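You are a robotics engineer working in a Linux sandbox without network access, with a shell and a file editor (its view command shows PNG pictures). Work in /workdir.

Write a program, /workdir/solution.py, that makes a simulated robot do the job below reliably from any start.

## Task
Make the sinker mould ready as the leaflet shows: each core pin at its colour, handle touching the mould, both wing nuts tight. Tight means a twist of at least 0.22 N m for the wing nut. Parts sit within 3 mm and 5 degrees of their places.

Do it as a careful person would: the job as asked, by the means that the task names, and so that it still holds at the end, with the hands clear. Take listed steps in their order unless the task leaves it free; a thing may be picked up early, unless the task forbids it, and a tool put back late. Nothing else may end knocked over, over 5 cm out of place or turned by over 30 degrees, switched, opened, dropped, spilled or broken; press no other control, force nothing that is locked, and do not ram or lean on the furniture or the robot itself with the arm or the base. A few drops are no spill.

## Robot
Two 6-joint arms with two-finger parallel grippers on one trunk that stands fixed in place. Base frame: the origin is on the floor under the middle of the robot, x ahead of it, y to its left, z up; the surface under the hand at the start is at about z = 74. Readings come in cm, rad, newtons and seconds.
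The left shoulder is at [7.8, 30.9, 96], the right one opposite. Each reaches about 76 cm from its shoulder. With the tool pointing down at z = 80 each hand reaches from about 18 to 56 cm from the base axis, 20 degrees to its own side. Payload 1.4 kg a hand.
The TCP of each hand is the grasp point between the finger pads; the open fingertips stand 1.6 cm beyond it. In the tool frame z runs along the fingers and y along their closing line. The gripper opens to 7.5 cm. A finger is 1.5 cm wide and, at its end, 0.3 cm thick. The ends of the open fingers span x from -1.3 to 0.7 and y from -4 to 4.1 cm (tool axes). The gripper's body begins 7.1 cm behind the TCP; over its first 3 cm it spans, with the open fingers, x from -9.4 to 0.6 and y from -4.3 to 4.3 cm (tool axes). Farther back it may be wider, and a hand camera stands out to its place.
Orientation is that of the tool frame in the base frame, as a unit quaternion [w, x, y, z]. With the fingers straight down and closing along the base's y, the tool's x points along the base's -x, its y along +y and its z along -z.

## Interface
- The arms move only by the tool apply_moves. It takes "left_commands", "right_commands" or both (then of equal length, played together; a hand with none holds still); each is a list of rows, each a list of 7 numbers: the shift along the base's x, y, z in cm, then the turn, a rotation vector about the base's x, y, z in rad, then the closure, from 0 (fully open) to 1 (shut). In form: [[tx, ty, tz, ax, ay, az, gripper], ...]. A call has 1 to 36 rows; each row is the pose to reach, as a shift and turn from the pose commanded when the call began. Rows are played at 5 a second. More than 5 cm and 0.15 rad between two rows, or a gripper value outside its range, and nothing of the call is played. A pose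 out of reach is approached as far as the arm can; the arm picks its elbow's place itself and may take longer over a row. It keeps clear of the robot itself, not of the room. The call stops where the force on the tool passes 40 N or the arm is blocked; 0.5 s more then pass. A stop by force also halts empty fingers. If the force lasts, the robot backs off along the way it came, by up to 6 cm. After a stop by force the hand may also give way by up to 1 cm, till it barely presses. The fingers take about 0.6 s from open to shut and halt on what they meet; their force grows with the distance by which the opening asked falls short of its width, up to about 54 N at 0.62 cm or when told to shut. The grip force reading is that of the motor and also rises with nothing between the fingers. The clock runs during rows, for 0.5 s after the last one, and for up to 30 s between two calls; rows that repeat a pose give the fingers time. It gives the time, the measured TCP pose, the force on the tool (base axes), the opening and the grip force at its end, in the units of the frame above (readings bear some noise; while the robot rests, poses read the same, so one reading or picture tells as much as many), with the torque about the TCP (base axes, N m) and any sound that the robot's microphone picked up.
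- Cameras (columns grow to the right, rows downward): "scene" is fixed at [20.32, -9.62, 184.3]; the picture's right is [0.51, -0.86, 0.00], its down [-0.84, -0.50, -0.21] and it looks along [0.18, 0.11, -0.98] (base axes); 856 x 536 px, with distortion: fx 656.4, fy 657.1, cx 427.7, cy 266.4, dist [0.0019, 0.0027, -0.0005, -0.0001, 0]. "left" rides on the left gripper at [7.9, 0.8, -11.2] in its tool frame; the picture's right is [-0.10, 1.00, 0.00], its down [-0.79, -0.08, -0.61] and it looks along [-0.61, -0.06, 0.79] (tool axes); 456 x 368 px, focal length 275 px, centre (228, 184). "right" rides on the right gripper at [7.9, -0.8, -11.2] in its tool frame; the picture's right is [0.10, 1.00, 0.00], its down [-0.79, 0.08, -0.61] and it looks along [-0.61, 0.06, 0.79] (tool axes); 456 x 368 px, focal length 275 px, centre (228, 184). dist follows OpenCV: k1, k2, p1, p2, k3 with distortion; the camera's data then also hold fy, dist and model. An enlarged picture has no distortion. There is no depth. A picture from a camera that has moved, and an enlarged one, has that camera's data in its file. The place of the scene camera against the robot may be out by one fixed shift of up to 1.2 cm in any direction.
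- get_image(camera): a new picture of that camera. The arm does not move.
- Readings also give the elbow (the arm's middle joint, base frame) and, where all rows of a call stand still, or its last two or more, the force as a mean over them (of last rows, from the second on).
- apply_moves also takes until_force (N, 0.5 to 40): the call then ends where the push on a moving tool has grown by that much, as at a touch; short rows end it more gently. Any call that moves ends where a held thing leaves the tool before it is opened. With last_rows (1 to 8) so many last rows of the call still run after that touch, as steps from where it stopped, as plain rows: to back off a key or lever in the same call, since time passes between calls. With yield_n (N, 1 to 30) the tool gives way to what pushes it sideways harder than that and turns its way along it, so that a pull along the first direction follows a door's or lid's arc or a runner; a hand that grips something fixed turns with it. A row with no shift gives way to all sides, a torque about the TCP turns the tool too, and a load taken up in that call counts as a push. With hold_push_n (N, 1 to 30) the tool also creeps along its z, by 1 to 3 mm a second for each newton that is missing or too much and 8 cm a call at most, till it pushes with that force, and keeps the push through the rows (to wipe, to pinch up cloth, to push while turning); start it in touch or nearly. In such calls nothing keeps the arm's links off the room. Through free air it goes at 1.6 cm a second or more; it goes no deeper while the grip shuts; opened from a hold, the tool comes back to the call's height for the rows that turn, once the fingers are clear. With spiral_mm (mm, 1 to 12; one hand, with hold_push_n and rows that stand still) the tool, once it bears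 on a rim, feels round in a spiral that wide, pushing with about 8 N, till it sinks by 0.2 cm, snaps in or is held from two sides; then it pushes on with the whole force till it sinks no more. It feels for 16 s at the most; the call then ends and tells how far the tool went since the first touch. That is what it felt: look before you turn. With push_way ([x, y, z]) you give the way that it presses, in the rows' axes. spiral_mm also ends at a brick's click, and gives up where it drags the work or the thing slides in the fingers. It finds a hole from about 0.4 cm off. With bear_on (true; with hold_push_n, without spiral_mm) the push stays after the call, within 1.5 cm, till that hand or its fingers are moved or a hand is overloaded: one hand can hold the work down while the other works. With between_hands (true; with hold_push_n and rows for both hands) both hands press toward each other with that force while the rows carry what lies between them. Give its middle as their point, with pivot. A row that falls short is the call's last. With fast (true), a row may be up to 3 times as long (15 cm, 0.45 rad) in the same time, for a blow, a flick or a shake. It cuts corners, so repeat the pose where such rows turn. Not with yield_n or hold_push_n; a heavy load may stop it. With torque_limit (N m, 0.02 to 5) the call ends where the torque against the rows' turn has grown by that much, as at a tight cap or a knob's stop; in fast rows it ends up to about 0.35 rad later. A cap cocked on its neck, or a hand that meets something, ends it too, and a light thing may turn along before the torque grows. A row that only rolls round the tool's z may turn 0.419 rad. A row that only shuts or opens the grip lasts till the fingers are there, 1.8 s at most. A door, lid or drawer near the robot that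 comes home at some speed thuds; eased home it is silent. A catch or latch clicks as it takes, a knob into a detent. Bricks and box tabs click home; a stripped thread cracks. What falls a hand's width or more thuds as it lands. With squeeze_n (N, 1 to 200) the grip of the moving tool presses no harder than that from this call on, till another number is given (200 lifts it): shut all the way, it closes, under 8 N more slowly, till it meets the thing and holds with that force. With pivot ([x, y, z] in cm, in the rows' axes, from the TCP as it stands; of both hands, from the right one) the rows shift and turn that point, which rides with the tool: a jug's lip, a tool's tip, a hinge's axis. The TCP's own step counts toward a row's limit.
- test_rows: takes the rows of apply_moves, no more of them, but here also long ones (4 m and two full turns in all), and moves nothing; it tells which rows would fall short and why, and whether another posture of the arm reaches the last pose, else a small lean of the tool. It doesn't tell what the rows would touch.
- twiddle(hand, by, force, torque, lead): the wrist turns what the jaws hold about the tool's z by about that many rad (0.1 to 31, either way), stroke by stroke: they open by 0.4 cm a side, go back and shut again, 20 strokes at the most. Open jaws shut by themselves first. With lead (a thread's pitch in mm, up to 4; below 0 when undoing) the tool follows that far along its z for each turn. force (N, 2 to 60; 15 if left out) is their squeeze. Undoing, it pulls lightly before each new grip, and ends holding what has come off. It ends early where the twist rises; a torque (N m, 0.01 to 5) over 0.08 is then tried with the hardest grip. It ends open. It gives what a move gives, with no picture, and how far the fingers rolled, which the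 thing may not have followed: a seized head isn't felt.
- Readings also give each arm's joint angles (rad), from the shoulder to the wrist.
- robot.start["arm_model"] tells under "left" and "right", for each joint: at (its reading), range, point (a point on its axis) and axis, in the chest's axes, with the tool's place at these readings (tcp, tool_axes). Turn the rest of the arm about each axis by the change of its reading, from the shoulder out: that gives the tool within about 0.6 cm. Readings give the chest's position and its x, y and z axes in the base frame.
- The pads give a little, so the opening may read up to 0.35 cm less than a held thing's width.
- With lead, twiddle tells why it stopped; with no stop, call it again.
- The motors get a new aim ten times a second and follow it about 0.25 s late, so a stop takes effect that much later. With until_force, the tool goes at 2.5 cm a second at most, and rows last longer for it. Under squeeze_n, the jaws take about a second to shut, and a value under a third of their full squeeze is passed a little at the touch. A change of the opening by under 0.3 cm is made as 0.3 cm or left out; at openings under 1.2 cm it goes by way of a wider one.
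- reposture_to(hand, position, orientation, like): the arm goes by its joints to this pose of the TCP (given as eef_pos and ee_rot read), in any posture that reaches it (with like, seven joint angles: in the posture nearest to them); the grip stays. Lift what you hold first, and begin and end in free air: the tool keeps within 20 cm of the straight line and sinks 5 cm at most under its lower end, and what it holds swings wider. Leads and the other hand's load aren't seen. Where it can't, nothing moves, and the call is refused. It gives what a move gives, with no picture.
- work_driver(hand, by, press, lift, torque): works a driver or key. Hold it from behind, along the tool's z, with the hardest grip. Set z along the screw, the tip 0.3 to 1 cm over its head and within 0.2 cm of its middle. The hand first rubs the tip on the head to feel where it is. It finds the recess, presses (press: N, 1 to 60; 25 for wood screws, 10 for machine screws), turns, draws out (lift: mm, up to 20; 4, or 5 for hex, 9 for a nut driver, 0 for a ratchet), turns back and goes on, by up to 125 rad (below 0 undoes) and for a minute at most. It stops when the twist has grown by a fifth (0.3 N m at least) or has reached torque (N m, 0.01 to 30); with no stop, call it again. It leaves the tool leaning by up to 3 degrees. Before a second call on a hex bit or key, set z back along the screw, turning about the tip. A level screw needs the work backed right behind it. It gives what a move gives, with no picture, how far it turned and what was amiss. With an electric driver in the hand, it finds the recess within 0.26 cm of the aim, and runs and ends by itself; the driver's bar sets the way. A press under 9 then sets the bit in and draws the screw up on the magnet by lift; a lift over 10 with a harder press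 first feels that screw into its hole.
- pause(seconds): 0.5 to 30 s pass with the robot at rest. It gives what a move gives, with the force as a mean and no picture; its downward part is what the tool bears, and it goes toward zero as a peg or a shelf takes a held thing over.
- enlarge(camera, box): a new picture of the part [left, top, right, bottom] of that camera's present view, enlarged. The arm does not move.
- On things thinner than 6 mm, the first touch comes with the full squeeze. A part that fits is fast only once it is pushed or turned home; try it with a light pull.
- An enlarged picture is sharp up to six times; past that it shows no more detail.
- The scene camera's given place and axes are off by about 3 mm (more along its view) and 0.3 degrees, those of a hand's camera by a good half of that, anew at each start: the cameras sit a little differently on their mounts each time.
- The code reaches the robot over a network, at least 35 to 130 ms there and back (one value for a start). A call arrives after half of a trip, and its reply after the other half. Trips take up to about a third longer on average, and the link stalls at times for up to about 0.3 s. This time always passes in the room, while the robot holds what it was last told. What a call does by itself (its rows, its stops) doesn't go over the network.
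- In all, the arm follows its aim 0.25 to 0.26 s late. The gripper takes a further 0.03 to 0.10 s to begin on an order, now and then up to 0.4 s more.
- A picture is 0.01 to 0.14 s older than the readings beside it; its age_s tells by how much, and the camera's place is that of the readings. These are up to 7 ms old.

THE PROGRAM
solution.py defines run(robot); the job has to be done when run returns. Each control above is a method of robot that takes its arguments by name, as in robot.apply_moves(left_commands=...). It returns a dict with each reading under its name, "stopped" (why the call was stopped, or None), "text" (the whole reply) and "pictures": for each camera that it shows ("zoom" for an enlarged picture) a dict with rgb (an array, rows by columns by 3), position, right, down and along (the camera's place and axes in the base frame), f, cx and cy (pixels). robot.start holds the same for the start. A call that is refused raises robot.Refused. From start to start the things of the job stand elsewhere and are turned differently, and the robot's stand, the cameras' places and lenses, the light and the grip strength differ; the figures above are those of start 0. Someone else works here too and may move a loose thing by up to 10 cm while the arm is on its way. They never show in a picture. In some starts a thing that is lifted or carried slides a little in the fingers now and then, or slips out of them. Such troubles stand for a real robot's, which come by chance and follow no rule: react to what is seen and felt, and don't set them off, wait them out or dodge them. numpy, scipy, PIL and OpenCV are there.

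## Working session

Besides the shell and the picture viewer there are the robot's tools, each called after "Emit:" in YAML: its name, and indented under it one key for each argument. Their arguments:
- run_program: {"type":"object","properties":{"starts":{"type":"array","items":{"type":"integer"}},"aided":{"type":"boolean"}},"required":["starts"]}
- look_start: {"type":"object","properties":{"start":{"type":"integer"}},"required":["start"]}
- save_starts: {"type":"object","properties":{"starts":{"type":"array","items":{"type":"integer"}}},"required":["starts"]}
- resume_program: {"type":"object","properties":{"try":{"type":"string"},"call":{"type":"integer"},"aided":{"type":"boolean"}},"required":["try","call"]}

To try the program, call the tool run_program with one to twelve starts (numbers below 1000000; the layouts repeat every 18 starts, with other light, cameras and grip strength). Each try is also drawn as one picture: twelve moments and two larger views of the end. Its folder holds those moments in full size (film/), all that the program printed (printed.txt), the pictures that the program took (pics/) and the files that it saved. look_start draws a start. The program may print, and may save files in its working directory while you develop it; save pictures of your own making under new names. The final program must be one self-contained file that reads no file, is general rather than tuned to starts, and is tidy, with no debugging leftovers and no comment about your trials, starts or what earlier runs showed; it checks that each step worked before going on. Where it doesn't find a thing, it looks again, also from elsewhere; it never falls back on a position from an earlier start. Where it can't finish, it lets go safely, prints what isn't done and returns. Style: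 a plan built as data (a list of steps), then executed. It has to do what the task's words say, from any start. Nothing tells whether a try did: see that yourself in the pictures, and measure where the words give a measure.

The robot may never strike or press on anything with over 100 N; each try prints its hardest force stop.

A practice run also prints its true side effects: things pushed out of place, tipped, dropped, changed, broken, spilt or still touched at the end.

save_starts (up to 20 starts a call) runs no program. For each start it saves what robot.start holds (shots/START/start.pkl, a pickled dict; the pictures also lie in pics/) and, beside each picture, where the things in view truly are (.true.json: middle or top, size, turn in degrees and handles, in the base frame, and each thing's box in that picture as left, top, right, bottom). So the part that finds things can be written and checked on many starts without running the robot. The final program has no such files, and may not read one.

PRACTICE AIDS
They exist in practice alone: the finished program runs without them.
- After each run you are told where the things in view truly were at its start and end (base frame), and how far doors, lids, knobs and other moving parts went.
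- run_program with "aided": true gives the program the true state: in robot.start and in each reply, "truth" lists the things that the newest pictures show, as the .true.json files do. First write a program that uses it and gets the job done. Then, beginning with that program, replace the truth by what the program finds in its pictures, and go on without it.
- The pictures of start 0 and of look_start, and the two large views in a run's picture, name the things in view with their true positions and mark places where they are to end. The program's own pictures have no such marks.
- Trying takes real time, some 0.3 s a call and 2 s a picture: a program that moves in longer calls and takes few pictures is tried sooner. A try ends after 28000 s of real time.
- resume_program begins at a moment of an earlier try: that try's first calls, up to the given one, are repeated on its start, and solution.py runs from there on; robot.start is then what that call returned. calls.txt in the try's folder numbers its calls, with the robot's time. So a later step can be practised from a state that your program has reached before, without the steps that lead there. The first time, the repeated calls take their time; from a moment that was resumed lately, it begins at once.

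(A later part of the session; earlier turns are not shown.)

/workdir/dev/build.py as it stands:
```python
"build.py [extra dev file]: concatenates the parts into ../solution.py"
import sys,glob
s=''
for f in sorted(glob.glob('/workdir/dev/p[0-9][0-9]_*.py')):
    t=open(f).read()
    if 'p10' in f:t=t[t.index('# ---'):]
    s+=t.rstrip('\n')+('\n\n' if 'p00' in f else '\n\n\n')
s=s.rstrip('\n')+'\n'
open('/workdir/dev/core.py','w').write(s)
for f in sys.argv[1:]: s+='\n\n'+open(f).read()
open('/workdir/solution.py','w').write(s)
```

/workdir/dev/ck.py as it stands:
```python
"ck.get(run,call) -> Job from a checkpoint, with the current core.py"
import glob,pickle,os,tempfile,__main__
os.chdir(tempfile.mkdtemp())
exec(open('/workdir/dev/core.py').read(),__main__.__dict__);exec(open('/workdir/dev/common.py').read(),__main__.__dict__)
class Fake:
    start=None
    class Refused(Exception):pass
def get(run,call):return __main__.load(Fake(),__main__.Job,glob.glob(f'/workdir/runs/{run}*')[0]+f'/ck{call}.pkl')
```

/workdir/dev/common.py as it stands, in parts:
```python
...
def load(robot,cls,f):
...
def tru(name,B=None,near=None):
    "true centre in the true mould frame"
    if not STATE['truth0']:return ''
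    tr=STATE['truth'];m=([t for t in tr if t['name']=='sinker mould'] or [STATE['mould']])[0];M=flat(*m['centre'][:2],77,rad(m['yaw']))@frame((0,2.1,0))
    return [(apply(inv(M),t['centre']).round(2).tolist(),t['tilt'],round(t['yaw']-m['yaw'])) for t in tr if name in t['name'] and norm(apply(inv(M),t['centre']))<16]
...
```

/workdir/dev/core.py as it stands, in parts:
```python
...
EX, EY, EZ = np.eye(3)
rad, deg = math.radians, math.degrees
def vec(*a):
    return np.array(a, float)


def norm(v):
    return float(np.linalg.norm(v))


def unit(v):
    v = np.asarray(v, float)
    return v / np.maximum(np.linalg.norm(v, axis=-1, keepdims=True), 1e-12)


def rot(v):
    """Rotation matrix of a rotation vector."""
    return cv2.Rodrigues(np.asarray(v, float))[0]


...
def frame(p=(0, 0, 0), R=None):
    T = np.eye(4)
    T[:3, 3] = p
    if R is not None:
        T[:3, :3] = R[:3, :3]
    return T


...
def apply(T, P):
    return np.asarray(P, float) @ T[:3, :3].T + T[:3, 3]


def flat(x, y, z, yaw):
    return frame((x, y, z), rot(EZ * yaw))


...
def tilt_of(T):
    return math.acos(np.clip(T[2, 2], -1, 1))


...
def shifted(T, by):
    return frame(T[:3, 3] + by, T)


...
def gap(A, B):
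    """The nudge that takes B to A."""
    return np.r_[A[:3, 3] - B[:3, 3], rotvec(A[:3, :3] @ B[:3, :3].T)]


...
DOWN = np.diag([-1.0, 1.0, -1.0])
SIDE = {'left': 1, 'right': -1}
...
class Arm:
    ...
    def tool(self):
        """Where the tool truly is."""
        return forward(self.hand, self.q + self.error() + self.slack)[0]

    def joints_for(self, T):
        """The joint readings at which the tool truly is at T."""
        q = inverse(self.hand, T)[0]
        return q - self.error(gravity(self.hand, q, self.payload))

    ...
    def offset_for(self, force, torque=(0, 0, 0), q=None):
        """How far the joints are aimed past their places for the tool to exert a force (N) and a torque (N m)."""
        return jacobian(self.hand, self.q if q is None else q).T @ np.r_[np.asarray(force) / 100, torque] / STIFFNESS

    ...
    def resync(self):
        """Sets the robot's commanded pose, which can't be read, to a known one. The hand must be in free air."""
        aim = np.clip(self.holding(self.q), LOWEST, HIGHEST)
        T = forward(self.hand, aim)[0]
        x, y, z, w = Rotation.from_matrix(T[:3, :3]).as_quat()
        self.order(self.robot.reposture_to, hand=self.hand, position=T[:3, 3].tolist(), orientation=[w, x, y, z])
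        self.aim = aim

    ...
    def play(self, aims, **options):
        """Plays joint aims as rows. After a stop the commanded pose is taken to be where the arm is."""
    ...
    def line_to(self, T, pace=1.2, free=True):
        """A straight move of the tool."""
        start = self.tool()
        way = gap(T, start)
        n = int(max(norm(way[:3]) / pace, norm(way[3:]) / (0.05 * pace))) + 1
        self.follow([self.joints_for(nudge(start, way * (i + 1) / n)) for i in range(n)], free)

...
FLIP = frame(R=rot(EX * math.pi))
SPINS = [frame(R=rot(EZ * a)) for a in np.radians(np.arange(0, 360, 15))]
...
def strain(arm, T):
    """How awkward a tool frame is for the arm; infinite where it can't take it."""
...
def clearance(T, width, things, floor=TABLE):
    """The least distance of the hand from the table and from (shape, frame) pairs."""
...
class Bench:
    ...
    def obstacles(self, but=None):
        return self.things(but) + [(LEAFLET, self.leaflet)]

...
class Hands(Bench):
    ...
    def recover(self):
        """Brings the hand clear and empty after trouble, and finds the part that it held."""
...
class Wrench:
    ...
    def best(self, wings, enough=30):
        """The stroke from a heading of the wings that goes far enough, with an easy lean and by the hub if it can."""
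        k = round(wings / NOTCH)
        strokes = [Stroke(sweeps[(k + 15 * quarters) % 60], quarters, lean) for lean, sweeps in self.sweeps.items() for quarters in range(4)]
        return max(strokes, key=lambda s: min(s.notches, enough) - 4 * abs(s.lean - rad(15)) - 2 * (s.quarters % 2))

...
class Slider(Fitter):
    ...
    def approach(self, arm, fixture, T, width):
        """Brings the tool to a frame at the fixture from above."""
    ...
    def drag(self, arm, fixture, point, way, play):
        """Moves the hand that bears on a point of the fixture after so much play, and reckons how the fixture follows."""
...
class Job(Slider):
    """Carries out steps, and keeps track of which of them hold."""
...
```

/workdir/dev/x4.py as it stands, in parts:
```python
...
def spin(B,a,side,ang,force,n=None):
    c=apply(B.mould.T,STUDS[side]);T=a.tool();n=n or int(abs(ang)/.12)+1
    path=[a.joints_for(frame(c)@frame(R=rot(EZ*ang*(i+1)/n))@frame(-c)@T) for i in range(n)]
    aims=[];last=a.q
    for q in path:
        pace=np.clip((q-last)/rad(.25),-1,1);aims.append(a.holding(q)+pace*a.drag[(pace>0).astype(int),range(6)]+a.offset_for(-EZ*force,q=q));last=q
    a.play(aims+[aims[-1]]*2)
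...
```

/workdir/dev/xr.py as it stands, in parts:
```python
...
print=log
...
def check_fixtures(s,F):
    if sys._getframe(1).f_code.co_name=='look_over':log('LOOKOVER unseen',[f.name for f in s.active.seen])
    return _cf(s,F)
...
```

```bash
cd /workdir/dev; cat p95_job.py; ls ../runs/066_start566/ | head -30; ls ../runs/066_start566/film
```

```text
# ---------------------------------------------------------------- the job

# A step: the part that it is about, if any, that part's seat in the mould's frame, the method that gets it there,
# and the titles of the earlier steps whose parts it covers.
Step = namedtuple('Step', 'title part seat method covers', defaults=[()])

# How a part goes in: the heights over its seat at which it enters, is surely in, and may be let go;
# then the height from which it is lowered, and the tolerances there across (cm) and in its turn (degrees).
Entry = namedtuple('Entry', 'meets caught releases approach')
ENTRIES = {'dowel': Entry(1.6, 0.95, [0.8], (0.35, 0.05, 1.5)),
           'top': Entry(STUD_TOP, STUD_TOP - 0.8, [0.2, 0.7, 1.2, 1.8, 2.4], (0.5, 0.06, (1, 1, 0.3))),
           'washer': Entry(1.9, 1.25, [1.0], (0.35, 0.06, 2)),
           'nut': Entry(0.8, 0.2, [0.0], (0.35, 0.06, 2))}
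GONE = np.full(6, 99.0)


class Job(Slider):
    """Carries out steps, and keeps track of which of them hold."""

    def __init__(self, robot):
        super().__init__(robot)
        self.plan, self.done = [], {}

    # The methods of the steps.

    def draw_mould(self, step):
        """Slides the mould to where the arms work well, as far as the table before it is free."""
        way = min(self.lanes(self.mould, self.mould.T[0, 3] - HANDY).values())
        if way > 2.5:
            self.slide_to(self.mould, self.mould.T @ frame(-way * EY), self.pull)
        self.done[step.title] = self.mould

    def draw_board(self, step):
        """Slides the clamp board nearer while the top lies on it beyond the arms' reach."""
        board = self.clamp_board
        for top in 2 * self.loose('top'):
            if self.rides_on(top, board) and not self.hold_for(top, top.T, top.T):
                for thing, way in self.lanes(board, 6).items():
                    if way < 6 and thing in self.parts:
                        self.move_aside(thing)
                self.slide_to(board, board.T @ frame(-min(self.lanes(board, 6).values()) * EY), self.pull)
        self.done[step.title] = board

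    def put_back(self, step, fixture):
        if not self.slide_to(fixture, self.origins[fixture.name] @ frame(-1.5 * EY), self.shove):
            raise Trouble('the %s would not slide back' % fixture.name)
        self.done[step.title] = fixture

    def return_mould(self, step):
        self.put_back(step, self.mould)

    def return_board(self, step):
        self.put_back(step, self.clamp_board)

    def hold_for(self, part, pose, goal, firm=False):
        """A move that grips a part in a pose and lets go of it at a goal, or None."""
        return best_move(list(self.arms.values()), part.kind, pose, lambda held: [(goal, 0)], self.obstacles(part), firm=firm)

    def bring(self, step, rises):
        """Takes up the step's part. Gives the arm, the seat as the part is turned, and the height and opening at which to let go."""
        alike = SPINS if step.part == 'nut' else KINDS[step.part].alike
        move = self.fetch(step.part, [(self.mould.T @ shifted(step.seat, rise * EZ) @ turn, rise - rises[0]) for rise in rises for turn in alike])
        goal = inv(self.mould.T) @ move.goal
        return move.arm, frame(step.seat[:3, 3], goal), goal[2, 3] - step.seat[2, 3], move.release

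    def hover(self, arm, goal):
        self.travel(arm, self.mould.T @ goal @ inv(self.held))

    def put_on(self, step):
        """Lets a part down into its hole or over its studs."""
        entry = ENTRIES[step.part]
        arm, seat, rise, opening = self.bring(step, entry.releases)
        self.hover(arm, shifted(seat, (entry.meets + 2.5) * EZ))
        point = seat[:3, 3] * (1, 1, 0) + EZ * (0 if step.part == 'dowel' else STUD_TOP)
        self.engage(arm, shifted(seat, entry.meets * EZ), point, entry.meets - entry.caught, entry.approach)
        if step.part == 'top':
            self.sink(arm, shifted(seat, rise * EZ))
        if step.part == 'nut':
            seat = flat(*seat[:3, 3], yaw_of(self.placed(arm)))
        self.leave(arm, step, seat, opening)

    def lay_in(self, step):
        """Lays a pin in its groove and slides it in."""
        arm, seat, _, opening = self.bring(step, [0.0])
        self.hover(arm, shifted(seat, 2.5 * EZ))
        for _ in range(4):
            self.align(arm, shifted(seat, -0.4 * EY), seat[:3, 3] * (1, 0, 0), 0.45, 0.05, (2, 2, 0.6))
            arm.feel(2)
            arm.feel(1.5, 1.5)
            self.watch(arm, seat[:3, 3])
            miss = gap(self.placed(arm), seat)
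            if abs(miss[0]) < 0.15 and miss[2] < 0.25:
                self.slide_in(arm, seat)
                return self.leave(arm, step, seat, opening)
        raise Trouble('the %s would not lie in its groove' % step.part)

    def slide_in(self, arm, seat):
        """Pushes the pin in the hand along its groove till its handle touches the mould."""
        for force in (3, 4, 6):
            arm.push(self.mould.T[:3, :3] @ vec(0, force, -1))
            self.watch(arm, seat[:3, 3])
            if self.placed(arm)[1, 3] > seat[1, 3] - 0.1:
                return

    def tighten(self, step):
        nut = self.done[step.covers[-1]]
        self.screw_down(nut, self.mould.T @ step.seat)
        self.done[step.title] = nut

    def leave(self, arm, step, seat, opening):
        """Lets go of the step's part on its seat."""
        part = self.holding
        self.let_go(arm, opening)
        part.put(self.mould, self.mould.T @ seat, spread_of(0.03, 0.5))
        part.home, self.done[step.title] = True, part

    # Checks and repairs.

    def miss(self, arm, part):
        """How far a part is off its seat, as a nudge in the mould's axes, seen from where the arm last looked.

        It is GONE if the part does not show where it should, and None if too little of that place shows."""
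        view, others = self.close_up(arm, part)
        if part.name == 'dowel' and any(other.name == 'top' for other in self.done.values()):
            end = apply(part.T, [0.25 * spin[:3, 0] + 1.4 * EZ * np.sign(part.T[2, 2]) for spin in SPINS])
            if not view.inside(view.project(end)).all() or arm.gripper()[0].blocks(arm.tool(), view.camera[:3, 3], end, 0.2).any():
                return None
            return np.zeros(6) if paint_at(view, end) else GONE
        if len(edges(view, part.shape, part.T, others)) < (350 if part.name == 'top' else 45):
            return None
        if part.name == 'nut':
            return np.zeros(6) if self.read_nut(arm, part) and part.local[2, 3] < STUD_TOP - 0.5 else GONE
        leeway = spread_of((0.04, 0.4, 0.08) if part.kind.name == 'pin' else (0.04, 0.04, 0.4), 4, self.mould.T)
        spread = leeway + self.mould.doubt(arm, part.middle())
        seen = max((sight(view, others, part.shape, part.T, spread, reach) for reach in (0, 0.6)), key=lambda s: s.quality * s.count)
        return turned_by(self.mould.T).T @ gap(seen.T, part.T) if seen.quality > (0.45 if part.name == 'washer' else 0.6) else GONE

    def look_over(self, part, bearing):
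        """Looks at a part on the mould, and makes sure that the mould is there too."""
        for _ in range(2):
            if self.mould in self.go_and_see(part.middle(), 30 if part.name == 'top' else 20, bearing).seen:
                return
            self.check_fixtures([self.mould])

    def inspect(self, part):
        """The part's miss, looked at again from other sides while it seems to be off its seat."""
        misses = []
        for bearing in (None, 0, 30, -30):
            if bearing is not None:
                self.look_over(part, bearing)
            miss = self.miss(self.active, part) if self.active else None
            if miss is not None:
                if seated(part, miss):
                    return miss
                misses.append(miss)
        return min(misses, key=norm, default=np.zeros(6))

    def ease_down(self, arm, seat):
        """Levels the top in the hand over the pins' handles, and lowers it."""
        arm.payload = KINDS['top'].mass
        for _ in range(2):
            arm.line_to(self.mould.T @ shifted(seat, vec(0, 0.2, 1.3)) @ inv(self.held), 0.25, free=False)
            self.watch(arm, seat[:3, 3])
        self.sink(arm, shifted(seat, 0.2 * EZ))

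    def regrip(self, part, miss, rise, method):
        """Grips a part that is off its seat, and brings it to so high over that by a method. Tells whether an arm could."""
        seat, pose = part.local, nudge(part.T, turned_by(self.mould.T) @ miss)
        move = self.hold_for(part, pose, shifted(part.T, rise * EZ), firm=True)
        if move:
            part.put(self.mould, pose, spread_of((0.04, 0.15, 0.08), 1, self.mould.T))
            try:
                self.grasp(part, move)
                method(move.arm, seat)
                self.let_go(move.arm, move.release)
            except Trouble:
                self.recover()
            part.put(self.mould, self.mould.T @ seat, spread_of(0.03, 0.5))
            self.look(move.arm)
        return move is not None

    def mend(self, part, miss, attempt):
        """Brings a pin or the top home if it is just short of its seat. Tells whether that was tried."""
        if part.name == 'top' and norm(miss[:2]) < 0.4 and miss[2] < 2:
            if attempt > 1 or not self.regrip(part, miss, 0.2, self.ease_down):
                self.look(self.press(vec(np.clip(-300 * miss[4], -6, 6), np.clip(30 * miss[3], -1.7, 1.7), TOP_THICK)))
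            return True
        short = part.kind.name == 'pin' and max(abs(miss[0]), abs(miss[2])) < 0.2 and abs(miss[1]) < 1.5
        return short and self.regrip(part, miss * (0, 1, 0, 0, 0, 0), 0, self.slide_in)

    def sits(self, part):
        """Whether the part is on its seat, after some mending if it needs that and is not clamped."""
        miss = self.inspect(part)
        for attempt in range(0 if any(step.method is Job.tighten and step.title in self.done for step in self.plan) else 5):
            if not seated(part, miss) and self.mend(part, miss, attempt):
                miss = self.inspect(part)
        return seated(part, miss / 2)

    def review(self, titles):
        """Makes sure that the parts of these steps are on their seats, and finds those that are not."""
        astray = []
        if self.active and titles:
            self.look(self.active)
        for part, title in {self.done[title]: title for title in titles}.items():
            if not self.sits(part):
                self.undo(part)
                self.refind(part)
                astray.append(title)
        if astray:
            raise Trouble('not as it should be: ' + '; '.join(astray))

    def undo(self, part):
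        """Counts the steps about this part as not done."""
        self.done = {title: other for title, other in self.done.items() if other is not part}
        part.home, self.mould.closed = False, self.mould.closed and part.name != 'top'

    def move_aside(self, part):
        """Moves a part to a free piece of the table. Tells whether an arm could."""
        kind, arms = part.kind, list(self.arms.values())
        for rest, spot in itertools.product(kind.rests, self.free_spots(part)):
            move = best_move(arms, kind, part.T, functools.partial(set_downs, kind, rest, spot, part.T), self.obstacles(part))
            if move:
                self.undo(part)
                self.pick(part, move)
                self.set_down(move.arm, move.goal, move.release, at_rest(kind, rest, move.goal, spot))
                return True
        return False

    def uncover(self, step):
        """Takes off what has been put over a step's seat."""
        for later in reversed(self.plan):
            if later.title in self.done and step.title in later.covers:
                part = self.done[later.title]
                if part.name == 'nut' and part.local[2, 3] < 2.3:
                    raise Trouble('the nut over it is screwed on')
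                self.uncover(later)
                if not self.move_aside(part):
                    raise Trouble('the %s over it cannot be taken off' % part.name)

    def clear_mould(self, step):
        """Takes off what has fallen on the mould, unless it is the very part that the step needs."""
        over = apply(self.mould.T, [(x, y, z) for x in range(-12, 13) for y in range(-4, 3) for z in (0.5, 1.9)])
        for part in [part for part in self.parts if not part.home]:
            if self.loose(step.part) != [part] and part.shape.distances(part.T, over).min() < 0.4:
                self.move_aside(part)

    # The run.

    def carry_out(self, plan):
        """Does the first step that does not hold, till all do or one keeps failing. One that fits no part is then passed over."""
        self.plan, troubles = plan, Counter()
        while True:
            step = next((step for step in plan if step.title not in self.done and (step.part or troubles[step.title] < 2)), None)
            try:
                if step is None:
                    return self.review([step.title for step in plan if step.part not in (None, 'dowel')])
                if troubles[step.title] in (2, 4):
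                    self.check_fixtures(self.fixtures)
                self.clear_mould(step)
                self.uncover(step)
                self.review(step.covers)
                step.method(self, step)
                self.review([step.title, *step.covers] if step.part else [])
                self.mould.closed |= step.part == 'top'
            except Trouble as trouble:
                title = step.title if step else 'last look'
                print('%s: %s' % (title, trouble))
                troubles[title] += 1
                self.recover()
                if troubles[title] > 6:
                    return


def seated(part, miss):
    if part.kind.name == 'pin':
        return miss[1] > -0.14 and norm(miss[:3]) < 0.22 and norm(miss[[3, 5]]) < rad(2.5)
    shift, tilt = {'top': (0.14, 2), 'washer': (0.4, 12)}.get(part.name, (0.2, 4))
    return norm(miss[:3]) < shift and norm(miss[3:5]) < rad(tilt)


def make_plan(colours):
    """The leaflet's steps, for the colours of the labels from left to right."""
    dowels = [Step(side + ' dowel in its hole', 'dowel', frame(HOLES[side] - 0.2 * EZ), Job.put_on) for side in SIDE]
    pins = [Step('%s pin in groove %d' % (colour, i + 1), colour + ' pin', frame((GROOVES[i], -2.8, 0), turn_between(EZ, EY)), Job.lay_in)
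            for i, colour in enumerate(colours)]
    top = [Step('top on the mould', 'top', frame(), Job.put_on, [step.title for step in dowels + pins])]
    washers = [Step(side + ' washer on its stud', 'washer', frame(STUDS[side] + 1.6 * EZ), Job.put_on, [top[0].title])
               for side in SIDE]
    nuts = [Step(side + ' nut on its stud', 'nut', frame(STUDS[side] + 2.5 * EZ), Job.put_on, [washer.title])
            for side, washer in zip(SIDE, washers)]
    tight = [Step(side + ' nut tight', 'nut', frame(STUDS[side] + 1.8 * EZ), Job.tighten, [*nut.covers, nut.title])
             for side, nut in zip(SIDE, nuts)]
    near = [Step('mould within reach for the ' + parts, None, None, Job.draw_mould) for parts in ('dowels', 'pins')]
    return [near[0], *dowels, near[1], *pins,
            Step('top within reach', None, None, Job.draw_board), *top, Step('clamp board in its place', None, None, Job.return_board),
            *washers, *nuts, *tight, Step('mould in its place', None, None, Job.return_mould)]


def run(robot):
    job, plan = Job(robot), None
    for _ in range(2):
        try:
            plan = plan or make_plan(job.take_stock())
        except Trouble as trouble:
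            print('looking over the bench: %s' % trouble)
            job.recover()
    if plan:
        job.carry_out(plan)
    for arm in job.arms.values():
        with contextlib.suppress(Trouble):
            job.park(arm)
    undone = [step.title for step in plan if step.title not in job.done] if plan else ['the whole job']
    print('Not done: ' + '; '.join(undone) if undone else 'The mould is ready.')
calls.txt
ck1015.pkl
ck1138.pkl
ck119.pkl
ck1340.pkl
ck1541.pkl
ck1641.pkl
ck1645.pkl
ck1657.pkl
ck1661.pkl
ck1675.pkl
ck1679.pkl
ck1683.pkl
ck188.pkl
ck247.pkl
ck317.pkl
ck367.pkl
ck422.pkl
ck469.pkl
ck531.pkl
ck614.pkl
ck688.pkl
ck817.pkl
ck870.pkl
ck915.pkl
film
film.png
log.txt
ov
pics
00_0s.png
01_61s.png
02_123s.png
03_203s.png
04_320s.png
05_496s.png
06_765s.png
07_942s.png
08_1159s.png
09_1449s.png
10_1884s.png
11_2295s.png
```

View /workdir/runs/066_start566/film.png

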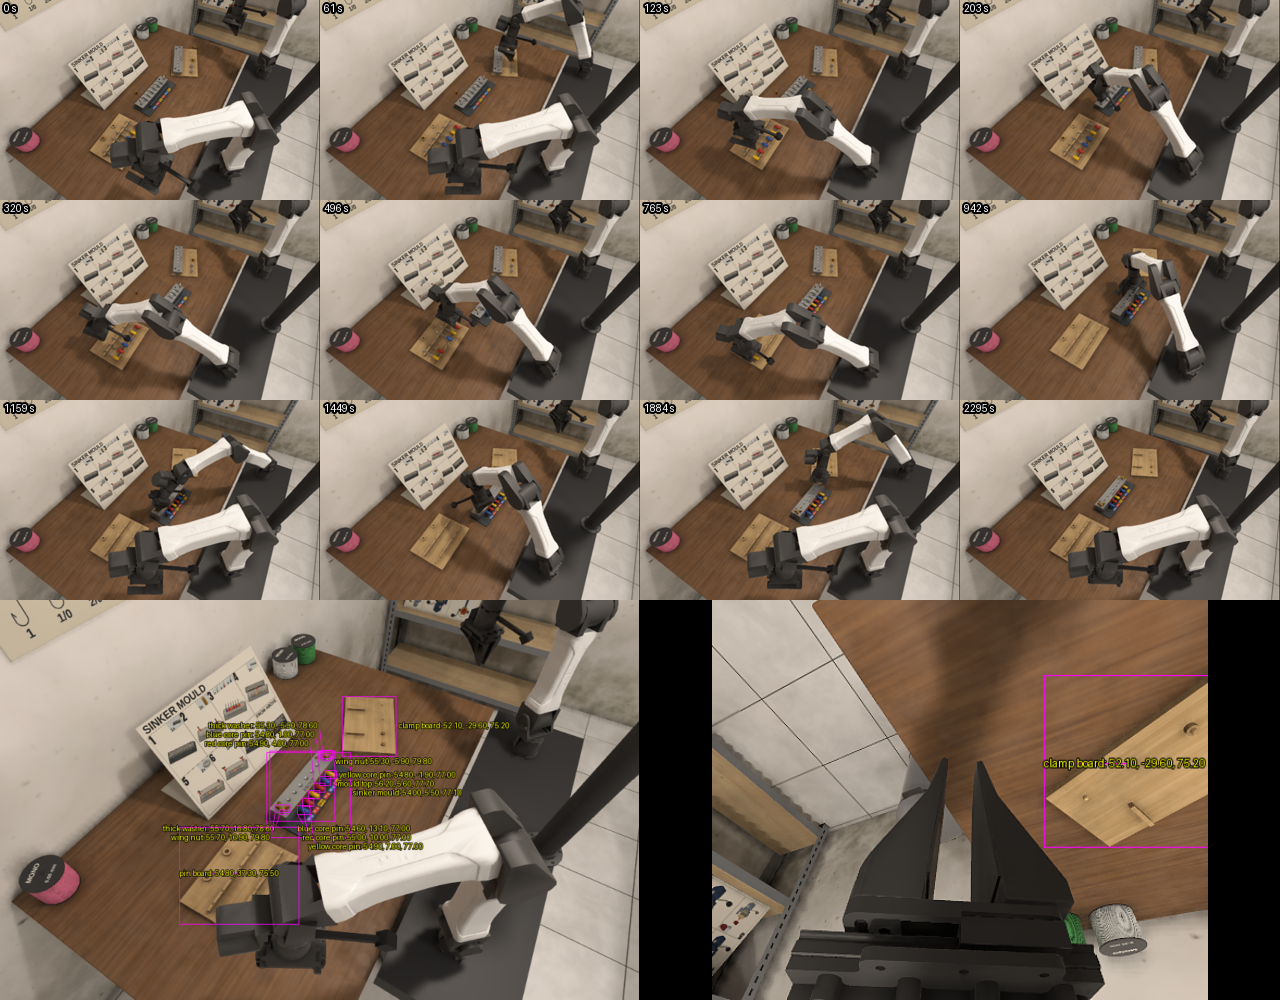

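```bash
cd /workdir/dev; cat p10_geom.py p20_arm.py; grep -n "def tool_for" -A14 p70_parts.py; grep -n "def strain" -A22 p70_parts.py;  grep -n "def clearance" -A16 p70_parts.py; cat xr.py
```

```text
import math

import cv2
import numpy as np

# ---------------------------------------------------------------- geometry

EX, EY, EZ = np.eye(3)
rad, deg = math.radians, math.degrees


def vec(*a):
    return np.array(a, float)


def norm(v):
    return float(np.linalg.norm(v))


def unit(v):
    v = np.asarray(v, float)
    return v / np.maximum(np.linalg.norm(v, axis=-1, keepdims=True), 1e-12)


def rot(v):
    """Rotation matrix of a rotation vector."""
    return cv2.Rodrigues(np.asarray(v, float))[0]


def rotvec(R):
    """Rotation vector of a rotation matrix."""
    w = vec(R[2, 1] - R[1, 2], R[0, 2] - R[2, 0], R[1, 0] - R[0, 1]) / 2
    s, c = norm(w), (np.trace(R[:3, :3]) - 1) / 2
    if c < -0.9:
        return cv2.Rodrigues(np.ascontiguousarray(R[:3, :3]))[0].ravel()
    return w * (math.atan2(s, c) / s if s > 1e-12 else 1.0)


def frame(p=(0, 0, 0), R=None):
    T = np.eye(4)
    T[:3, 3] = p
    if R is not None:
        T[:3, :3] = R[:3, :3]
    return T


def inv(T):
    return frame(-T[:3, :3].T @ T[:3, 3], T[:3, :3].T)


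def apply(T, P):
    return np.asarray(P, float) @ T[:3, :3].T + T[:3, 3]


def flat(x, y, z, yaw):
    return frame((x, y, z), rot(EZ * yaw))


def yaw_of(T):
    return math.atan2(T[1, 0], T[0, 0])


def tilt_of(T):
    return math.acos(np.clip(T[2, 2], -1, 1))


def wrap(a, period=2 * math.pi):
    return (a + period / 2) % period - period / 2


def shifted(T, by):
    return frame(T[:3, 3] + by, T)


def nudge(T, d):
    """T shifted by d[:3] and turned by d[3:] about its own origin, both in the outer frame's axes."""
    return frame(T[:3, 3] + d[:3], rot(d[3:]) @ T[:3, :3])


def gap(A, B):
    """The nudge that takes B to A."""
    return np.r_[A[:3, 3] - B[:3, 3], rotvec(A[:3, :3] @ B[:3, :3].T)]


def turn_between(a, b):
    """Smallest rotation that takes direction a to direction b."""
    w = np.cross(a, b)
    return rot(unit(w) * math.atan2(norm(w), float(np.dot(a, b))))
# ---------------------------------------------------------------- arm kinematics

DOWN = np.diag([-1.0, 1.0, -1.0])
SIDE = {'left': 1, 'right': -1}
UPPER, FORE, WRIST, TOOL = 26.4, vec(24.5, 0, 6), 7.4, vec(4.4, 0, 16.63)


def shoulder(hand):
    return vec(6, 30 * SIDE[hand], 96)


def forward(hand, q):
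    """Tool frame and the six joint axes (point, direction) for joint angles q."""
    p, R, axes = shoulder(hand), np.eye(3), []
    links = ((vec(0, 0, 0), EZ), (vec(2, 0, 0), EY), (UPPER * EZ, EY), (FORE, EY), (-WRIST * EZ, EX), (vec(0, 0, 0), -EZ))
    for angle, (link, axis) in zip(q, links):
        p = p + R @ link
        axes.append((p, R @ axis))
        R = R @ rot(axis * angle)
    R = R @ DOWN
    return frame(p + R @ TOOL, R), axes


def inverse(hand, T):
    """Joint angles for a tool frame, and the stretch of the arm in cm (51.6 when straight)."""
    W = T[:3, 3] - T[:3, :3] @ TOOL - shoulder(hand)
    swing = math.atan2(W[1], W[0])
    Q = rot(-EZ * swing) @ T[:3, :3]
    pitch, side = math.atan2(Q[0, 2], -Q[2, 2]), math.asin(np.clip(Q[1, 2], -1, 1))
    r, h = math.hypot(W[0], W[1]) - 2 - WRIST * math.sin(pitch), W[2] + WRIST * math.cos(pitch)
    span, fore = math.hypot(r, h), norm(FORE)
    up = math.atan2(h, r) + math.acos(np.clip((UPPER ** 2 + span ** 2 - fore ** 2) / (2 * UPPER * span), -1, 1))
    rise = math.atan2(h - UPPER * math.sin(up), r - UPPER * math.cos(up)) - math.atan2(FORE[2], FORE[0])
    Q = (rot(-EY * pitch) @ rot(EX * side) @ DOWN).T @ Q
    q2 = math.pi / 2 - up
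    return vec(swing, q2, -rise - q2, rise - pitch, side, math.atan2(Q[1, 0], Q[0, 0])), span


def jacobian(hand, q):
    T, axes = forward(hand, q)
    return np.array([np.r_[np.cross(a, T[:3, 3] - p), a] for p, a in axes]).T


def gravity(hand, q, payload):
    """Rough torques of the arm's weight on the joints, in N m."""
    T, axes = forward(hand, q)
    p = [point for point, _ in axes]
    masses = (((p[1] + p[2]) / 2, 1.2, 1), ((p[2] + p[3]) / 2, 1.0, 2), ((p[3] + p[4]) / 2, 0.45, 3), (p[4], 0.35, 4),
              (apply(T, (-4.4, 0, -10)), 0.75, 5), (T[:3, 3], payload, 5))
    moments = [sum(m * (at - point) for at, m, link in masses if link >= j) for j, point in enumerate(p)]
    return np.array([0.0981 * (m[0] * a[1] - m[1] * a[0]) for m, (_, a) in zip(moments, axes)])


def posed(hand, x, y, z, heading=0.0, lean=0.0, roll=0.0):
    """A tool frame from a place (y counts to the hand's own side) and three angles in degrees."""
    s = SIDE[hand]
    return frame((x, s * y, z), rot(EZ * rad(s * heading)) @ rot(-EY * rad(lean)) @ rot(EZ * rad(s * roll)) @ DOWN)
124:def tool_for(point, closing, lean, depth):
125-    """The tool frame that holds a point between the pads, leaning about the closing direction.
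126-
127-    The lowest corner of the fingertips passes the point by depth."""
128-    down = unit(closing * closing[2] - EZ)
129-    z = rot(-closing * lean) @ down
130-    s, c = abs(math.sin(lean)), math.cos(lean)
131-    x = max(0.0, FINGER_FRONT - depth / (s + c)) * min(1.0, abs(lean) / rad(20))
132-    in_tool = vec(math.copysign(x, lean), 0, FINGER[0, 0] - (depth - (FINGER_FRONT - x) * s) / c)
133-    R = np.array([np.cross(closing, z), closing, z]).T
134-    return frame(point - R @ in_tool, R)
135-
136-
137-def way_out(T):
138-    """The steepest way up that leads along the fingers' faces."""
142:def strain(arm, T):
143-    """How awkward a tool frame is for the arm; infinite where it can't take it."""
144-    q = inverse(arm.hand, T)[0]
145-    if q[2] < rad(-62):
146-        return math.inf
147-    q = q - arm.error()
148-    if (q < LOWEST + 0.05).any() or (q > HIGHEST - 0.02).any() or q[2] < rad(-55):
149-        return math.inf
150-    return (max(0, -25 - deg(q[2])) / 17) ** 2 + (tilt_of(T @ FLIP) / rad(35)) ** 2 + (q[5] / rad(110)) ** 4 + (q[4] / rad(50)) ** 2
151-
152-
153-def clearance(T, width, things, floor=TABLE):
154-    """The least distance of the hand from the table and from (shape, frame) pairs."""
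155-    skin = gripper_skin(round(width, 1))
156-    P = apply(T, skin[:, :3])
157-    least = P[:, 2] - floor
158-    low = P[:, 2] < TABLE + 9
159-    for shape, at in things:
160-        if norm(at[:3, 3] - T[:3, 3]) < shape.radius + 16:
161-            least[low] = np.minimum(least[low], shape.distances(at, P[low]))
162-    return float((least - skin[:, 3]).min())
163-
164-
153:def clearance(T, width, things, floor=TABLE):
154-    """The least distance of the hand from the table and from (shape, frame) pairs."""
155-    skin = gripper_skin(round(width, 1))
156-    P = apply(T, skin[:, :3])
157-    least = P[:, 2] - floor
158-    low = P[:, 2] < TABLE + 9
159-    for shape, at in things:
160-        if norm(at[:3, 3] - T[:3, 3]) < shape.radius + 16:
161-            least[low] = np.minimum(least[low], shape.distances(at, P[low]))
162-    return float((least - skin[:, 3]).min())
163-
164-
165-def crowding(T, width, things, spare):
166-    """The cost of the hand's nearness to things, and the opening to use: the widest that has as much room."""
167-    options = []
168-    for extra in spare:
169-        opening = min(width + extra, JAWS)
exec(open('/workdir/dev/common.py').read())
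print=log
def trace(cls,name,after=lambda s,r,*a:'',before=None):
    f=getattr(cls,name)
    def g(s,*a,**k):
        if before:log('>',name,before(s,*a))
        t=time.process_time()
        try:r=f(s,*a,**k)
        except Trouble as e:log('X',name,repr(e));raise
        log('<',name,after(s,r,*a),'cpu %.0f'%(time.process_time()-t) if time.process_time()-t>3 else '');return r
    setattr(cls,name,g)
def key(p):return p.name.split()[0]
def held(s,arm):return f"{where(s,arm)} {[t for t in tru(key(s.holding)) if norm(vec(*t[0])-s.placed(arm)[:3,3])<3.5]}" if s.holding else ''
def pose(p):return p and f'{p.name} {p.middle().round(1)} tilt {deg(tilt_of(p.T)):.0f} yaw {deg(yaw_of(p.T)):.0f}'
trace(Job,'plan_route',lambda s,r,*a:f'{pose(r[0])} {mv(r[1].move)} goal lean {deg(tilt_of(r[1].move.goal@inv(r[0].T)@r[1].move.pick@FLIP)):.0f} stop {None if r[1].stop is None else r[1].stop[:3,3]}')
trace(Job,'pick',lambda s,r,p,m:f'w {m.arm.width} held {s.held[:3,3]} vs plan {gap(s.held,inv(m.pick)@STATE["pT"])}',lambda s,p,m:STATE.update(pT=p.T) or '')
trace(Job,'align',lambda s,r,arm,*a:held(s,arm))
trace(Job,'touched',lambda s,r,arm,pt,sunk:f'sunk {sunk:.2f} '+held(s,arm))
trace(Job,'engage',lambda s,r,arm,*a:held(s,arm))
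trace(Job,'sink',lambda s,r,arm,*a:held(s,arm))
trace(Job,'set_down',lambda s,r,*a:[pose(p) for p in s.parts if not p.home and p.middle()[0]<45 and p.middle()[2]<75.6 and abs(p.middle()[1])<28])
trace(Job,'press',lambda s,r,*a:tru('top'))
trace(Job,'miss',lambda s,r,arm,p:f'{p.name} {None if r is None else "GONE" if r is GONE else str(r[:3])+str(np.degrees(r[3:]).round(1))} {[t for t in tru(key(p)) if norm(vec(*t[0])-p.local[:3,3])<2.2]}')
trace(Job,'take_hold',lambda s,r,w,n,e:f'{w.arm.hand} {deg(r):.0f} deg lean {deg(tilt_of(w.arm.tool()@FLIP)):.0f} w {w.arm.width} z {n.local[2,3]:.2f} yaw {deg(yaw_of(n.local))%180:.0f} {[t for t in tru("nut") if t[0][0]*n.local[0,3]>0]}')
trace(Job,'turn_nut',lambda s,r,a,*x:f'{r} T {a.torque} {tru("nut") if r else ""}')
trace(Job,'take_stock',lambda s,r:f'{r}\n   '+'\n   '.join(pose(p) for p in s.parts if 'pin' not in p.name))
trace(Job,'drag',lambda s,r,arm,f,pt,way,play:f'{arm.hand} {f.name} {pt} {way} play {play:.1f} lean {deg(tilt_of(arm.tool()@FLIP)):.0f} -> {f.T[:2,3]} {deg(yaw_of(f.T)):.0f} F {arm.force}')
trace(Job,'find_leaflet',lambda s,r:f'{apply(inv(s.mould.T),s.leaflet[:3,3])} {deg(yaw_of(inv(s.mould.T)@s.leaflet)):.0f}')
trace(Job,'check_fixtures',lambda s,r,F:f'{F[0].T[:2,3]} {deg(yaw_of(F[0].T)):.1f} {[(t["centre"],t["yaw"]) for t in STATE["truth"] if F[0].name in t["name"] and "top" not in t["name"]]}')
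for n in('comes_up','recover','put_aside','mend','locate','move_aside','refind'):
    if hasattr(Job,n):trace(Job,n,lambda s,r,*a:r)
END=[1e9];_unc=Job.clear_mould
def uncover(s,step):
    if not s.holding:save(s,'before '+step.title)
    if STATE['calls']>END[0]:raise RuntimeError('enough')
    return _unc(s,step)
Job.clear_mould=uncover
_run,_Job,_stock=run,Job,Job.take_stock
def take_stock(s):
    if not getattr(s,'colours',None):s.colours=_stock(s)
    return s.colours
Job.take_stock=take_stock
def run(robot):
    global Job
    hook(robot)
    if robot.start['time_s']>0:
        C=open('/workdir/dev/resume.txt').read().split()
        def fit_(c):
            R=[r[2] for r in pickle.load(open('/workdir/runs/'+c.split('/')[0]+'/rec.pkl','rb'))[:int(c.split('/ck')[1].split('.')[0])] if 'time_s' in r[2]][-1]
            return sum(norm(vec(*R[h+'_eef_pos'])-robot.start[h+'_eef_pos']) for h in SIDE)
        c=min(C,key=fit_);B=load(robot,_Job,'/workdir/runs/'+c.split(':')[0]);END[0]=STATE['calls']+int((c+':9999').split(':')[1])
        class M(type):
            def __call__(c,r):return B
        Job=M('Job',(_Job,),{})
    try:_run(robot)
    except Exception:builtins.print(traceback.format_exc()[-300:]);log(traceback.format_exc())
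    finish();LOG.flush()
    L=open('log.txt').read().split('\n');builtins.print('\n'.join([l[:150] for l in L if '] X ' in l][:0]+[l[:150] for l in L[-2:]]))
trace(Job,'regrip',lambda s,r,p,*a:f'{p.name} {r} {tru(key(p))}')
_settle=Arm.settle
def settle(s,T,point=(0,0,0),*a,**k):
    r=_settle(s,T,point,*a,**k)
    if r==8:log('UNSETTLED',sys._getframe(1).f_code.co_name,apply(T,point)-apply(s.tool(),point),a[:2])
    return r
import sys
Arm.settle=settle
_cf=Job.check_fixtures
def check_fixtures(s,F):
    if sys._getframe(1).f_code.co_name=='look_over':log('LOOKOVER unseen',[f.name for f in s.active.seen])
    return _cf(s,F)
Job.check_fixtures=check_fixtures
```

```bash
cd /workdir/dev; cat t48.py t49.py; ls ../shots | head -40; cat r
```

```text
"where the shoving finger ends, in the mould's frame"
import ck,sys,glob,re,pickle,builtins,numpy as np
import __main__ as M
for d in sorted(glob.glob('/workdir/runs/066*')):
    L=open(d+'/log.txt').read().split('\n');rec=pickle.load(open(d+'/rec.pkl','rb'))
    cks=sorted(int(f.split('/ck')[1][:-4]) for f in glob.glob(d+'/ck*.pkl'))
    for i,l in enumerate(L):
        m=re.match(r'\[(\d+) \d+s\] < drag (\w+) mould \[\s*(\S+)\s+-2.8.*?\] \[(.*?)\]',l)
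        if not m:continue
        c=int(m[1]);hand=m[2];nx=next(x for x in L[i:] if 'check_fixtures' in x);x,y,yaw=map(float,re.search(r'\[\s*(\S+)\s+(\S+)\s*\] (\S+)',nx.split('check_fixtures')[1]).groups())
        B=M.load(ck.Fake(),M.Job,f'{d}/ck{max(k for k in cks if k<c)}.pkl');a=B.arms[hand];T=M.flat(x,y,77,M.rad(yaw));out=[]
        for k in(c-2,c-1,c):
            a.read(rec[k][2]);t=M.inv(T)@a.tool();tip=M.apply(t,(0,0,1.6))
            room=min(M.clearance(t,0,[(M.PINS['blue'],M.frame((g,-2.8,0),M.turn_between(M.EZ,M.EY)))],-99) for g in(-7.5,7.5))
            out.append(f'{tip.round(1)} room {room:.2f}')
        builtins.print(d[-3:],c,hand[0],m[3],np.array(m[4].split(),float)[:2].round(1),f'yaw {yaw:.0f} az {M.deg(np.arctan2(t[1,2],t[0,2])):.0f}',*out)
"t49.py try hand from to: the tool over calls"
import ck,sys,glob,re,pickle,builtins,numpy as np
import __main__ as M
for run,hand,a0,a1 in zip(*[iter(sys.argv[1:])]*4):
    d=glob.glob(f'/workdir/runs/{run}*')[0];rec=pickle.load(open(d+'/rec.pkl','rb'));a0,a1=int(a0),int(a1)
    cks=sorted(int(f.split('/ck')[1][:-4]) for f in glob.glob(d+'/ck*.pkl'))
    B=M.load(ck.Fake(),M.Job,f'{d}/ck{max(k for k in cks if k<a0)}.pkl');a=B.arms[hand];builtins.print(run,hand)
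    for k in range(a0,a1):
        if 'time_s' not in rec[k][2]:continue
        a.read(rec[k][2]);t=a.tool();builtins.print(k+1,rec[k][0][:5],M.apply(t,(0,0,1.6)).round(1),f'lean {M.deg(M.tilt_of(t@M.FLIP)):.0f}',np.degrees(a.q).round(0),a.force,(rec[k][2].get('stopped') or '')[:30],'OOR' if 'out of reach' in rec[k][2].get('text','') else '')
0
1
10
11
12
13
14
15
16
17
2
3
4
5
6
7
8
9
#!/bin/bash
PYTHONPATH=/workdir/dev:$PYTHONPATH exec python "$@"
```

```bash
cd /workdir/dev; python build.py >/dev/null; cat > t52.py <<'E'
import json,glob,numpy as np,math
from core import *
class A:
    def __init__(s,h):s.hand=h
    def error(s):return np.zeros(6)
for k in range(18):
    t=[x for f in glob.glob(f'/workdir/shots/{k}/pics/*scene*.true.json') for x in (lambda j:j if isinstance(j,list) else j.get('things',j))(json.load(open(f)))]
    m=next(x for x in t if x['name']=='sinker mould');c=m.get('centre') or m.get('middle');yaw=m['yaw']
    T=flat(c[0],c[1],77,rad(yaw if yaw<0 else yaw-180));T=T@frame((0,2.2-1.5,0))
    out=[]
    for y,z in((-7.8,-2.7),(-2.8,-1)):
      for x in(-11.4,11.4):
        p=apply(T,(x,y,z));best=(99,'')
        for h in SIDE:
          for lean in range(-10,50,2):
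            for roll in(-90,90):
                R=T[:3,:3]@rot(EX*rad(lean))@rot(EZ*rad(90+roll))@DOWN
                F=frame(p-R[:,2]*1.3,R)
                if strain(A(h),F)<math.inf and lean<best[0]:best=(lean,h[0]+str(roll))
        out.append(best)
    print(k,np.round(T[:2,3]+1.5*T[:2,1],1),yaw,out)
E
./r t52.py
```

```text
0 [48.9 -4.1] -92.0 [(-10, 'l-90'), (-10, 'r-90'), (-10, 'l-90'), (-10, 'r-90')]
1 [50.8  6. ] -89.0 [(-10, 'l-90'), (-10, 'r90'), (-10, 'l-90'), (-6, 'r90')]
2 [51.6 -6.2] -94.0 [(-10, 'l-90'), (-10, 'r-90'), (-10, 'l90'), (-10, 'r-90')]
3 [46.2 -5.7] -92.0 [(-10, 'l-90'), (-10, 'r-90'), (-10, 'l-90'), (-10, 'r-90')]
4 [46.6 -5.8] -99.0 [(-10, 'l-90'), (-10, 'r90'), (-10, 'l-90'), (-10, 'r-90')]
5 [48.7 -5.8] -93.0 [(-10, 'l-90'), (-10, 'r-90'), (-10, 'l-90'), (-10, 'r-90')]
6 [55.  0.] -89.0 [(-10, 'l-90'), (-10, 'r-90'), (-10, 'l90'), (-10, 'r-90')]
7 [52.  -0.3] -83.0 [(-10, 'l-90'), (-10, 'r-90'), (-10, 'l-90'), (-10, 'r-90')]
8 [56.7  4.4] -93.0 [(-10, 'l-90'), (-8, 'r90'), (-8, 'l90'), (4, 'r90')]
9 [52.9 -3.2] -88.0 [(-10, 'l-90'), (-10, 'r-90'), (-6, 'l-90'), (-10, 'r-90')]
10 [51.4 -5.3] -92.0 [(-10, 'l-90'), (-10, 'r-90'), (-6, 'l-90'), (-10, 'r-90')]
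11 [52.8 -4.6] -85.0 [(-10, 'l-90'), (-10, 'r-90'), (-4, 'l-90'), (-10, 'r-90')]
12 [57.8 -0.5] -90.0 [(-10, 'l-90'), (-10, 'r-90'), (-6, 'l90'), (-6, 'r-90')]
13 [ 63.8 -11.2] -88.0 [(18, 'r90'), (-6, 'r-90'), (30, 'r90'), (4, 'r-90')]
14 [50.6 -4.3] -85.0 [(-10, 'l-90'), (-10, 'r-90'), (-10, 'l-90'), (-10, 'r-90')]
15 [57.3  1.2] -92.0 [(-10, 'l-90'), (-10, 'r-90'), (-6, 'l90'), (-8, 'r-90')]
16 [46.8  1.3] -93.0 [(-10, 'l-90'), (-10, 'r90'), (-10, 'l-90'), (-10, 'r90')]
17 [47.7  6. ] -92.0 [(-10, 'l-90'), (-10, 'r90'), (-10, 'l-90'), (-10, 'r90')]
```

```bash
cd /workdir/dev; cat > x52.py <<'E'
def shove(self,fixture,front,way,leans):
    ahead,point=fixture.T[:3,1],apply(fixture.T,front)
    turns=[fixture.T[:3,:3]@rot(EX*rad(lean))@spin[:3,:3]@DOWN for lean in leans for spin in SPINS[::2]]
    frames=[frame(point-1.4*ahead-1.6*R[:,2],R) for R in turns]
    options=[(max(strain(arm,shifted(T,by)) for by in(0*way,way+ahead,2*EZ)),arm,T) for arm in self.arms.values() for T in frames]
    cost,arm,T=next(o for o in sorted(options,key=lambda o:o[0]) if clearance(o[2],0,self.obstacles())>.1)
    log('stance',arm.hand,cost,np.degrees(arm.joints_for(T)).round(0))
    self.approach(arm,fixture,T,0)
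    self.drag(arm,fixture,front,way,ahead@(apply(fixture.T,front)-apply(arm.tool(),(0,0,1.6)))-.3)
    arm.line_to(shifted(arm.tool(),-ahead),0.5,free=False)
    arm.line_to(shifted(arm.tool(),5*EZ),0.8,free=False)
    arm.resync()
def haul(self,way):
    start,ahead,force,gone=self.tool(),unit(way),0.0,0.0
    for _ in range(int(norm(way))+12):
        if gone>norm(way)-0.4 or force>28:break
        goal=min(gone+1.2,norm(way))
        q=self.joints_for(shifted(start,goal*ahead))
        aim=q+self.offset_for(force*ahead,q=q)+np.clip((q-self.q)/rad(0.25),-1,1)*self.drag.mean(0)
        self.play([self.aim+(aim-self.aim)*t for t in(0.35,0.7,1,1)])
        gone=ahead@gap(self.tool(),start)[:3]
        log(f'    F {force:.1f} tip',apply(self.tool(),(0,0,1.6))-apply(start,(0,0,1.6))*(1,1,0),f'lean {deg(tilt_of(self.tool()@FLIP)):.0f}',self.force)
        force+=3*(goal-gone)
    self.play([(self.aim+self.q)/2,self.q])
Arm.haul=haul
def carry_out(s,plan):
    s.plan=plan;goal=s.origins['mould']
    for i,(name,y,z,leans) in enumerate([('plate 5',-7.8,-2.75,range(5,40,3)),('plate 5',-7.8,-2.75,range(5,40,3)),('block 18',-2.8,-1.5,range(18,40,3)),('block 18',-2.8,-1.5,range(18,40,3)),('plate 0',-7.8,-2.75,range(0,40,3)),('plate 0',-7.8,-2.75,range(0,40,3))]):
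        log('VARIANT',name)
        try:shove(s,s.mould,vec(11.4*(-1)**(i+1),y,z),goal[:3,1]*(3 if i==0 else 5.5),leans)
        except Trouble as e:log('trouble',e);s.recover()
        s.check_fixtures([s.mould]);log('pins',sorted((t[0][0],t[0][1]) for t in tru('pin')))
Job.carry_out=carry_out
E
grep -n "^SPINS" p*.py; python build.py xr.py x52.py
```

```text
p70_parts.py:4:SPINS = [frame(R=rot(EZ * a)) for a in np.radians(np.arange(0, 360, 15))]
```

Emit:
resume_program:
  try: "066_start571"
  call: 1516
  aided: true

```text
start 571: the program ran to its end; ended at 2332 s after 128 calls; force stops 0; side effects: none; picture: runs/068_start571/film.png
truly, at the start (base frame, cm): sinker mould middle [61.6, -11.3, 77.1], turned -88.0 degrees; blue core pin middle [59.8, 21.9, 76.8], turned -89.0 degrees; red core pin middle [59.7, 25.5, 76.8], turned -89.0 degrees; yellow core pin middle [59.6, 29.1, 76.8], turned -89.0 degrees; red core pin middle [60.0, 11.1, 76.8], turned -89.0 degrees; blue core pin middle [59.8, 18.3, 76.8], turned -89.0 degrees; yellow core pin middle [59.9, 14.7, 76.8], turned -89.0 degrees; brass dowel middle [68.2, 24.3, 76.6], turned 91.0 degrees; brass dowel middle [47.3, 14.0, 75.4], turned -101.0 degrees; mould top middle [65.7, -42.8, 76.9], turned -91.0 degrees; thick washer middle [56.9, -32.6, 76.1], turned 89.0 degrees; thick washer middle [56.8, -37.6, 76.1], turned 89.0 degrees; wing nut middle [48.8, -41.7, 75.0], turned -166.0 degrees; wing nut middle [52.8, -55.3, 76.2], turned -88.0 degrees; clamp board middle [61.2, -42.7, 75.2], turned -91.0 degrees; pin board middle [61.1, 20.1, 75.5], turned -89.0 degrees
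truly, at the end (base frame, cm): sinker mould middle [61.9, -11.4, 77.1], turned -88.0 degrees; blue core pin middle [62.5, -3.9, 77.0], turned -88.0 degrees; red core pin middle [62.6, -6.9, 77.0], turned -88.0 degrees; yellow core pin middle [62.7, -9.9, 77.0], turned -88.0 degrees; red core pin middle [62.8, -12.9, 77.0], turned -88.0 degrees; blue core pin middle [62.8, -15.9, 77.0], turned -89.0 degrees; yellow core pin middle [62.9, -18.9, 77.0], turned -89.0 degrees; brass dowel middle [65.8, -21.1, 76.8], turned 35.0 degrees; brass dowel middle [65.3, -1.6, 76.8], turned -167.0 degrees; mould top middle [64.0, -11.3, 77.7], turned -88.0 degrees; thick washer middle [63.0, 0.0, 78.6], turned 125.0 degrees; thick washer middle [63.6, -22.8, 78.6], turned 105.0 degrees; wing nut middle [63.0, 0.0, 79.8], turned 179.0 degrees; wing nut middle [63.7, -22.8, 79.8], turned -25.0 degrees; clamp board middle [60.3, -42.9, 75.2], turned -87.0 degrees
calls 1644 real 104 s cpu 15
[1644 104s] Not done: mould in its place
```

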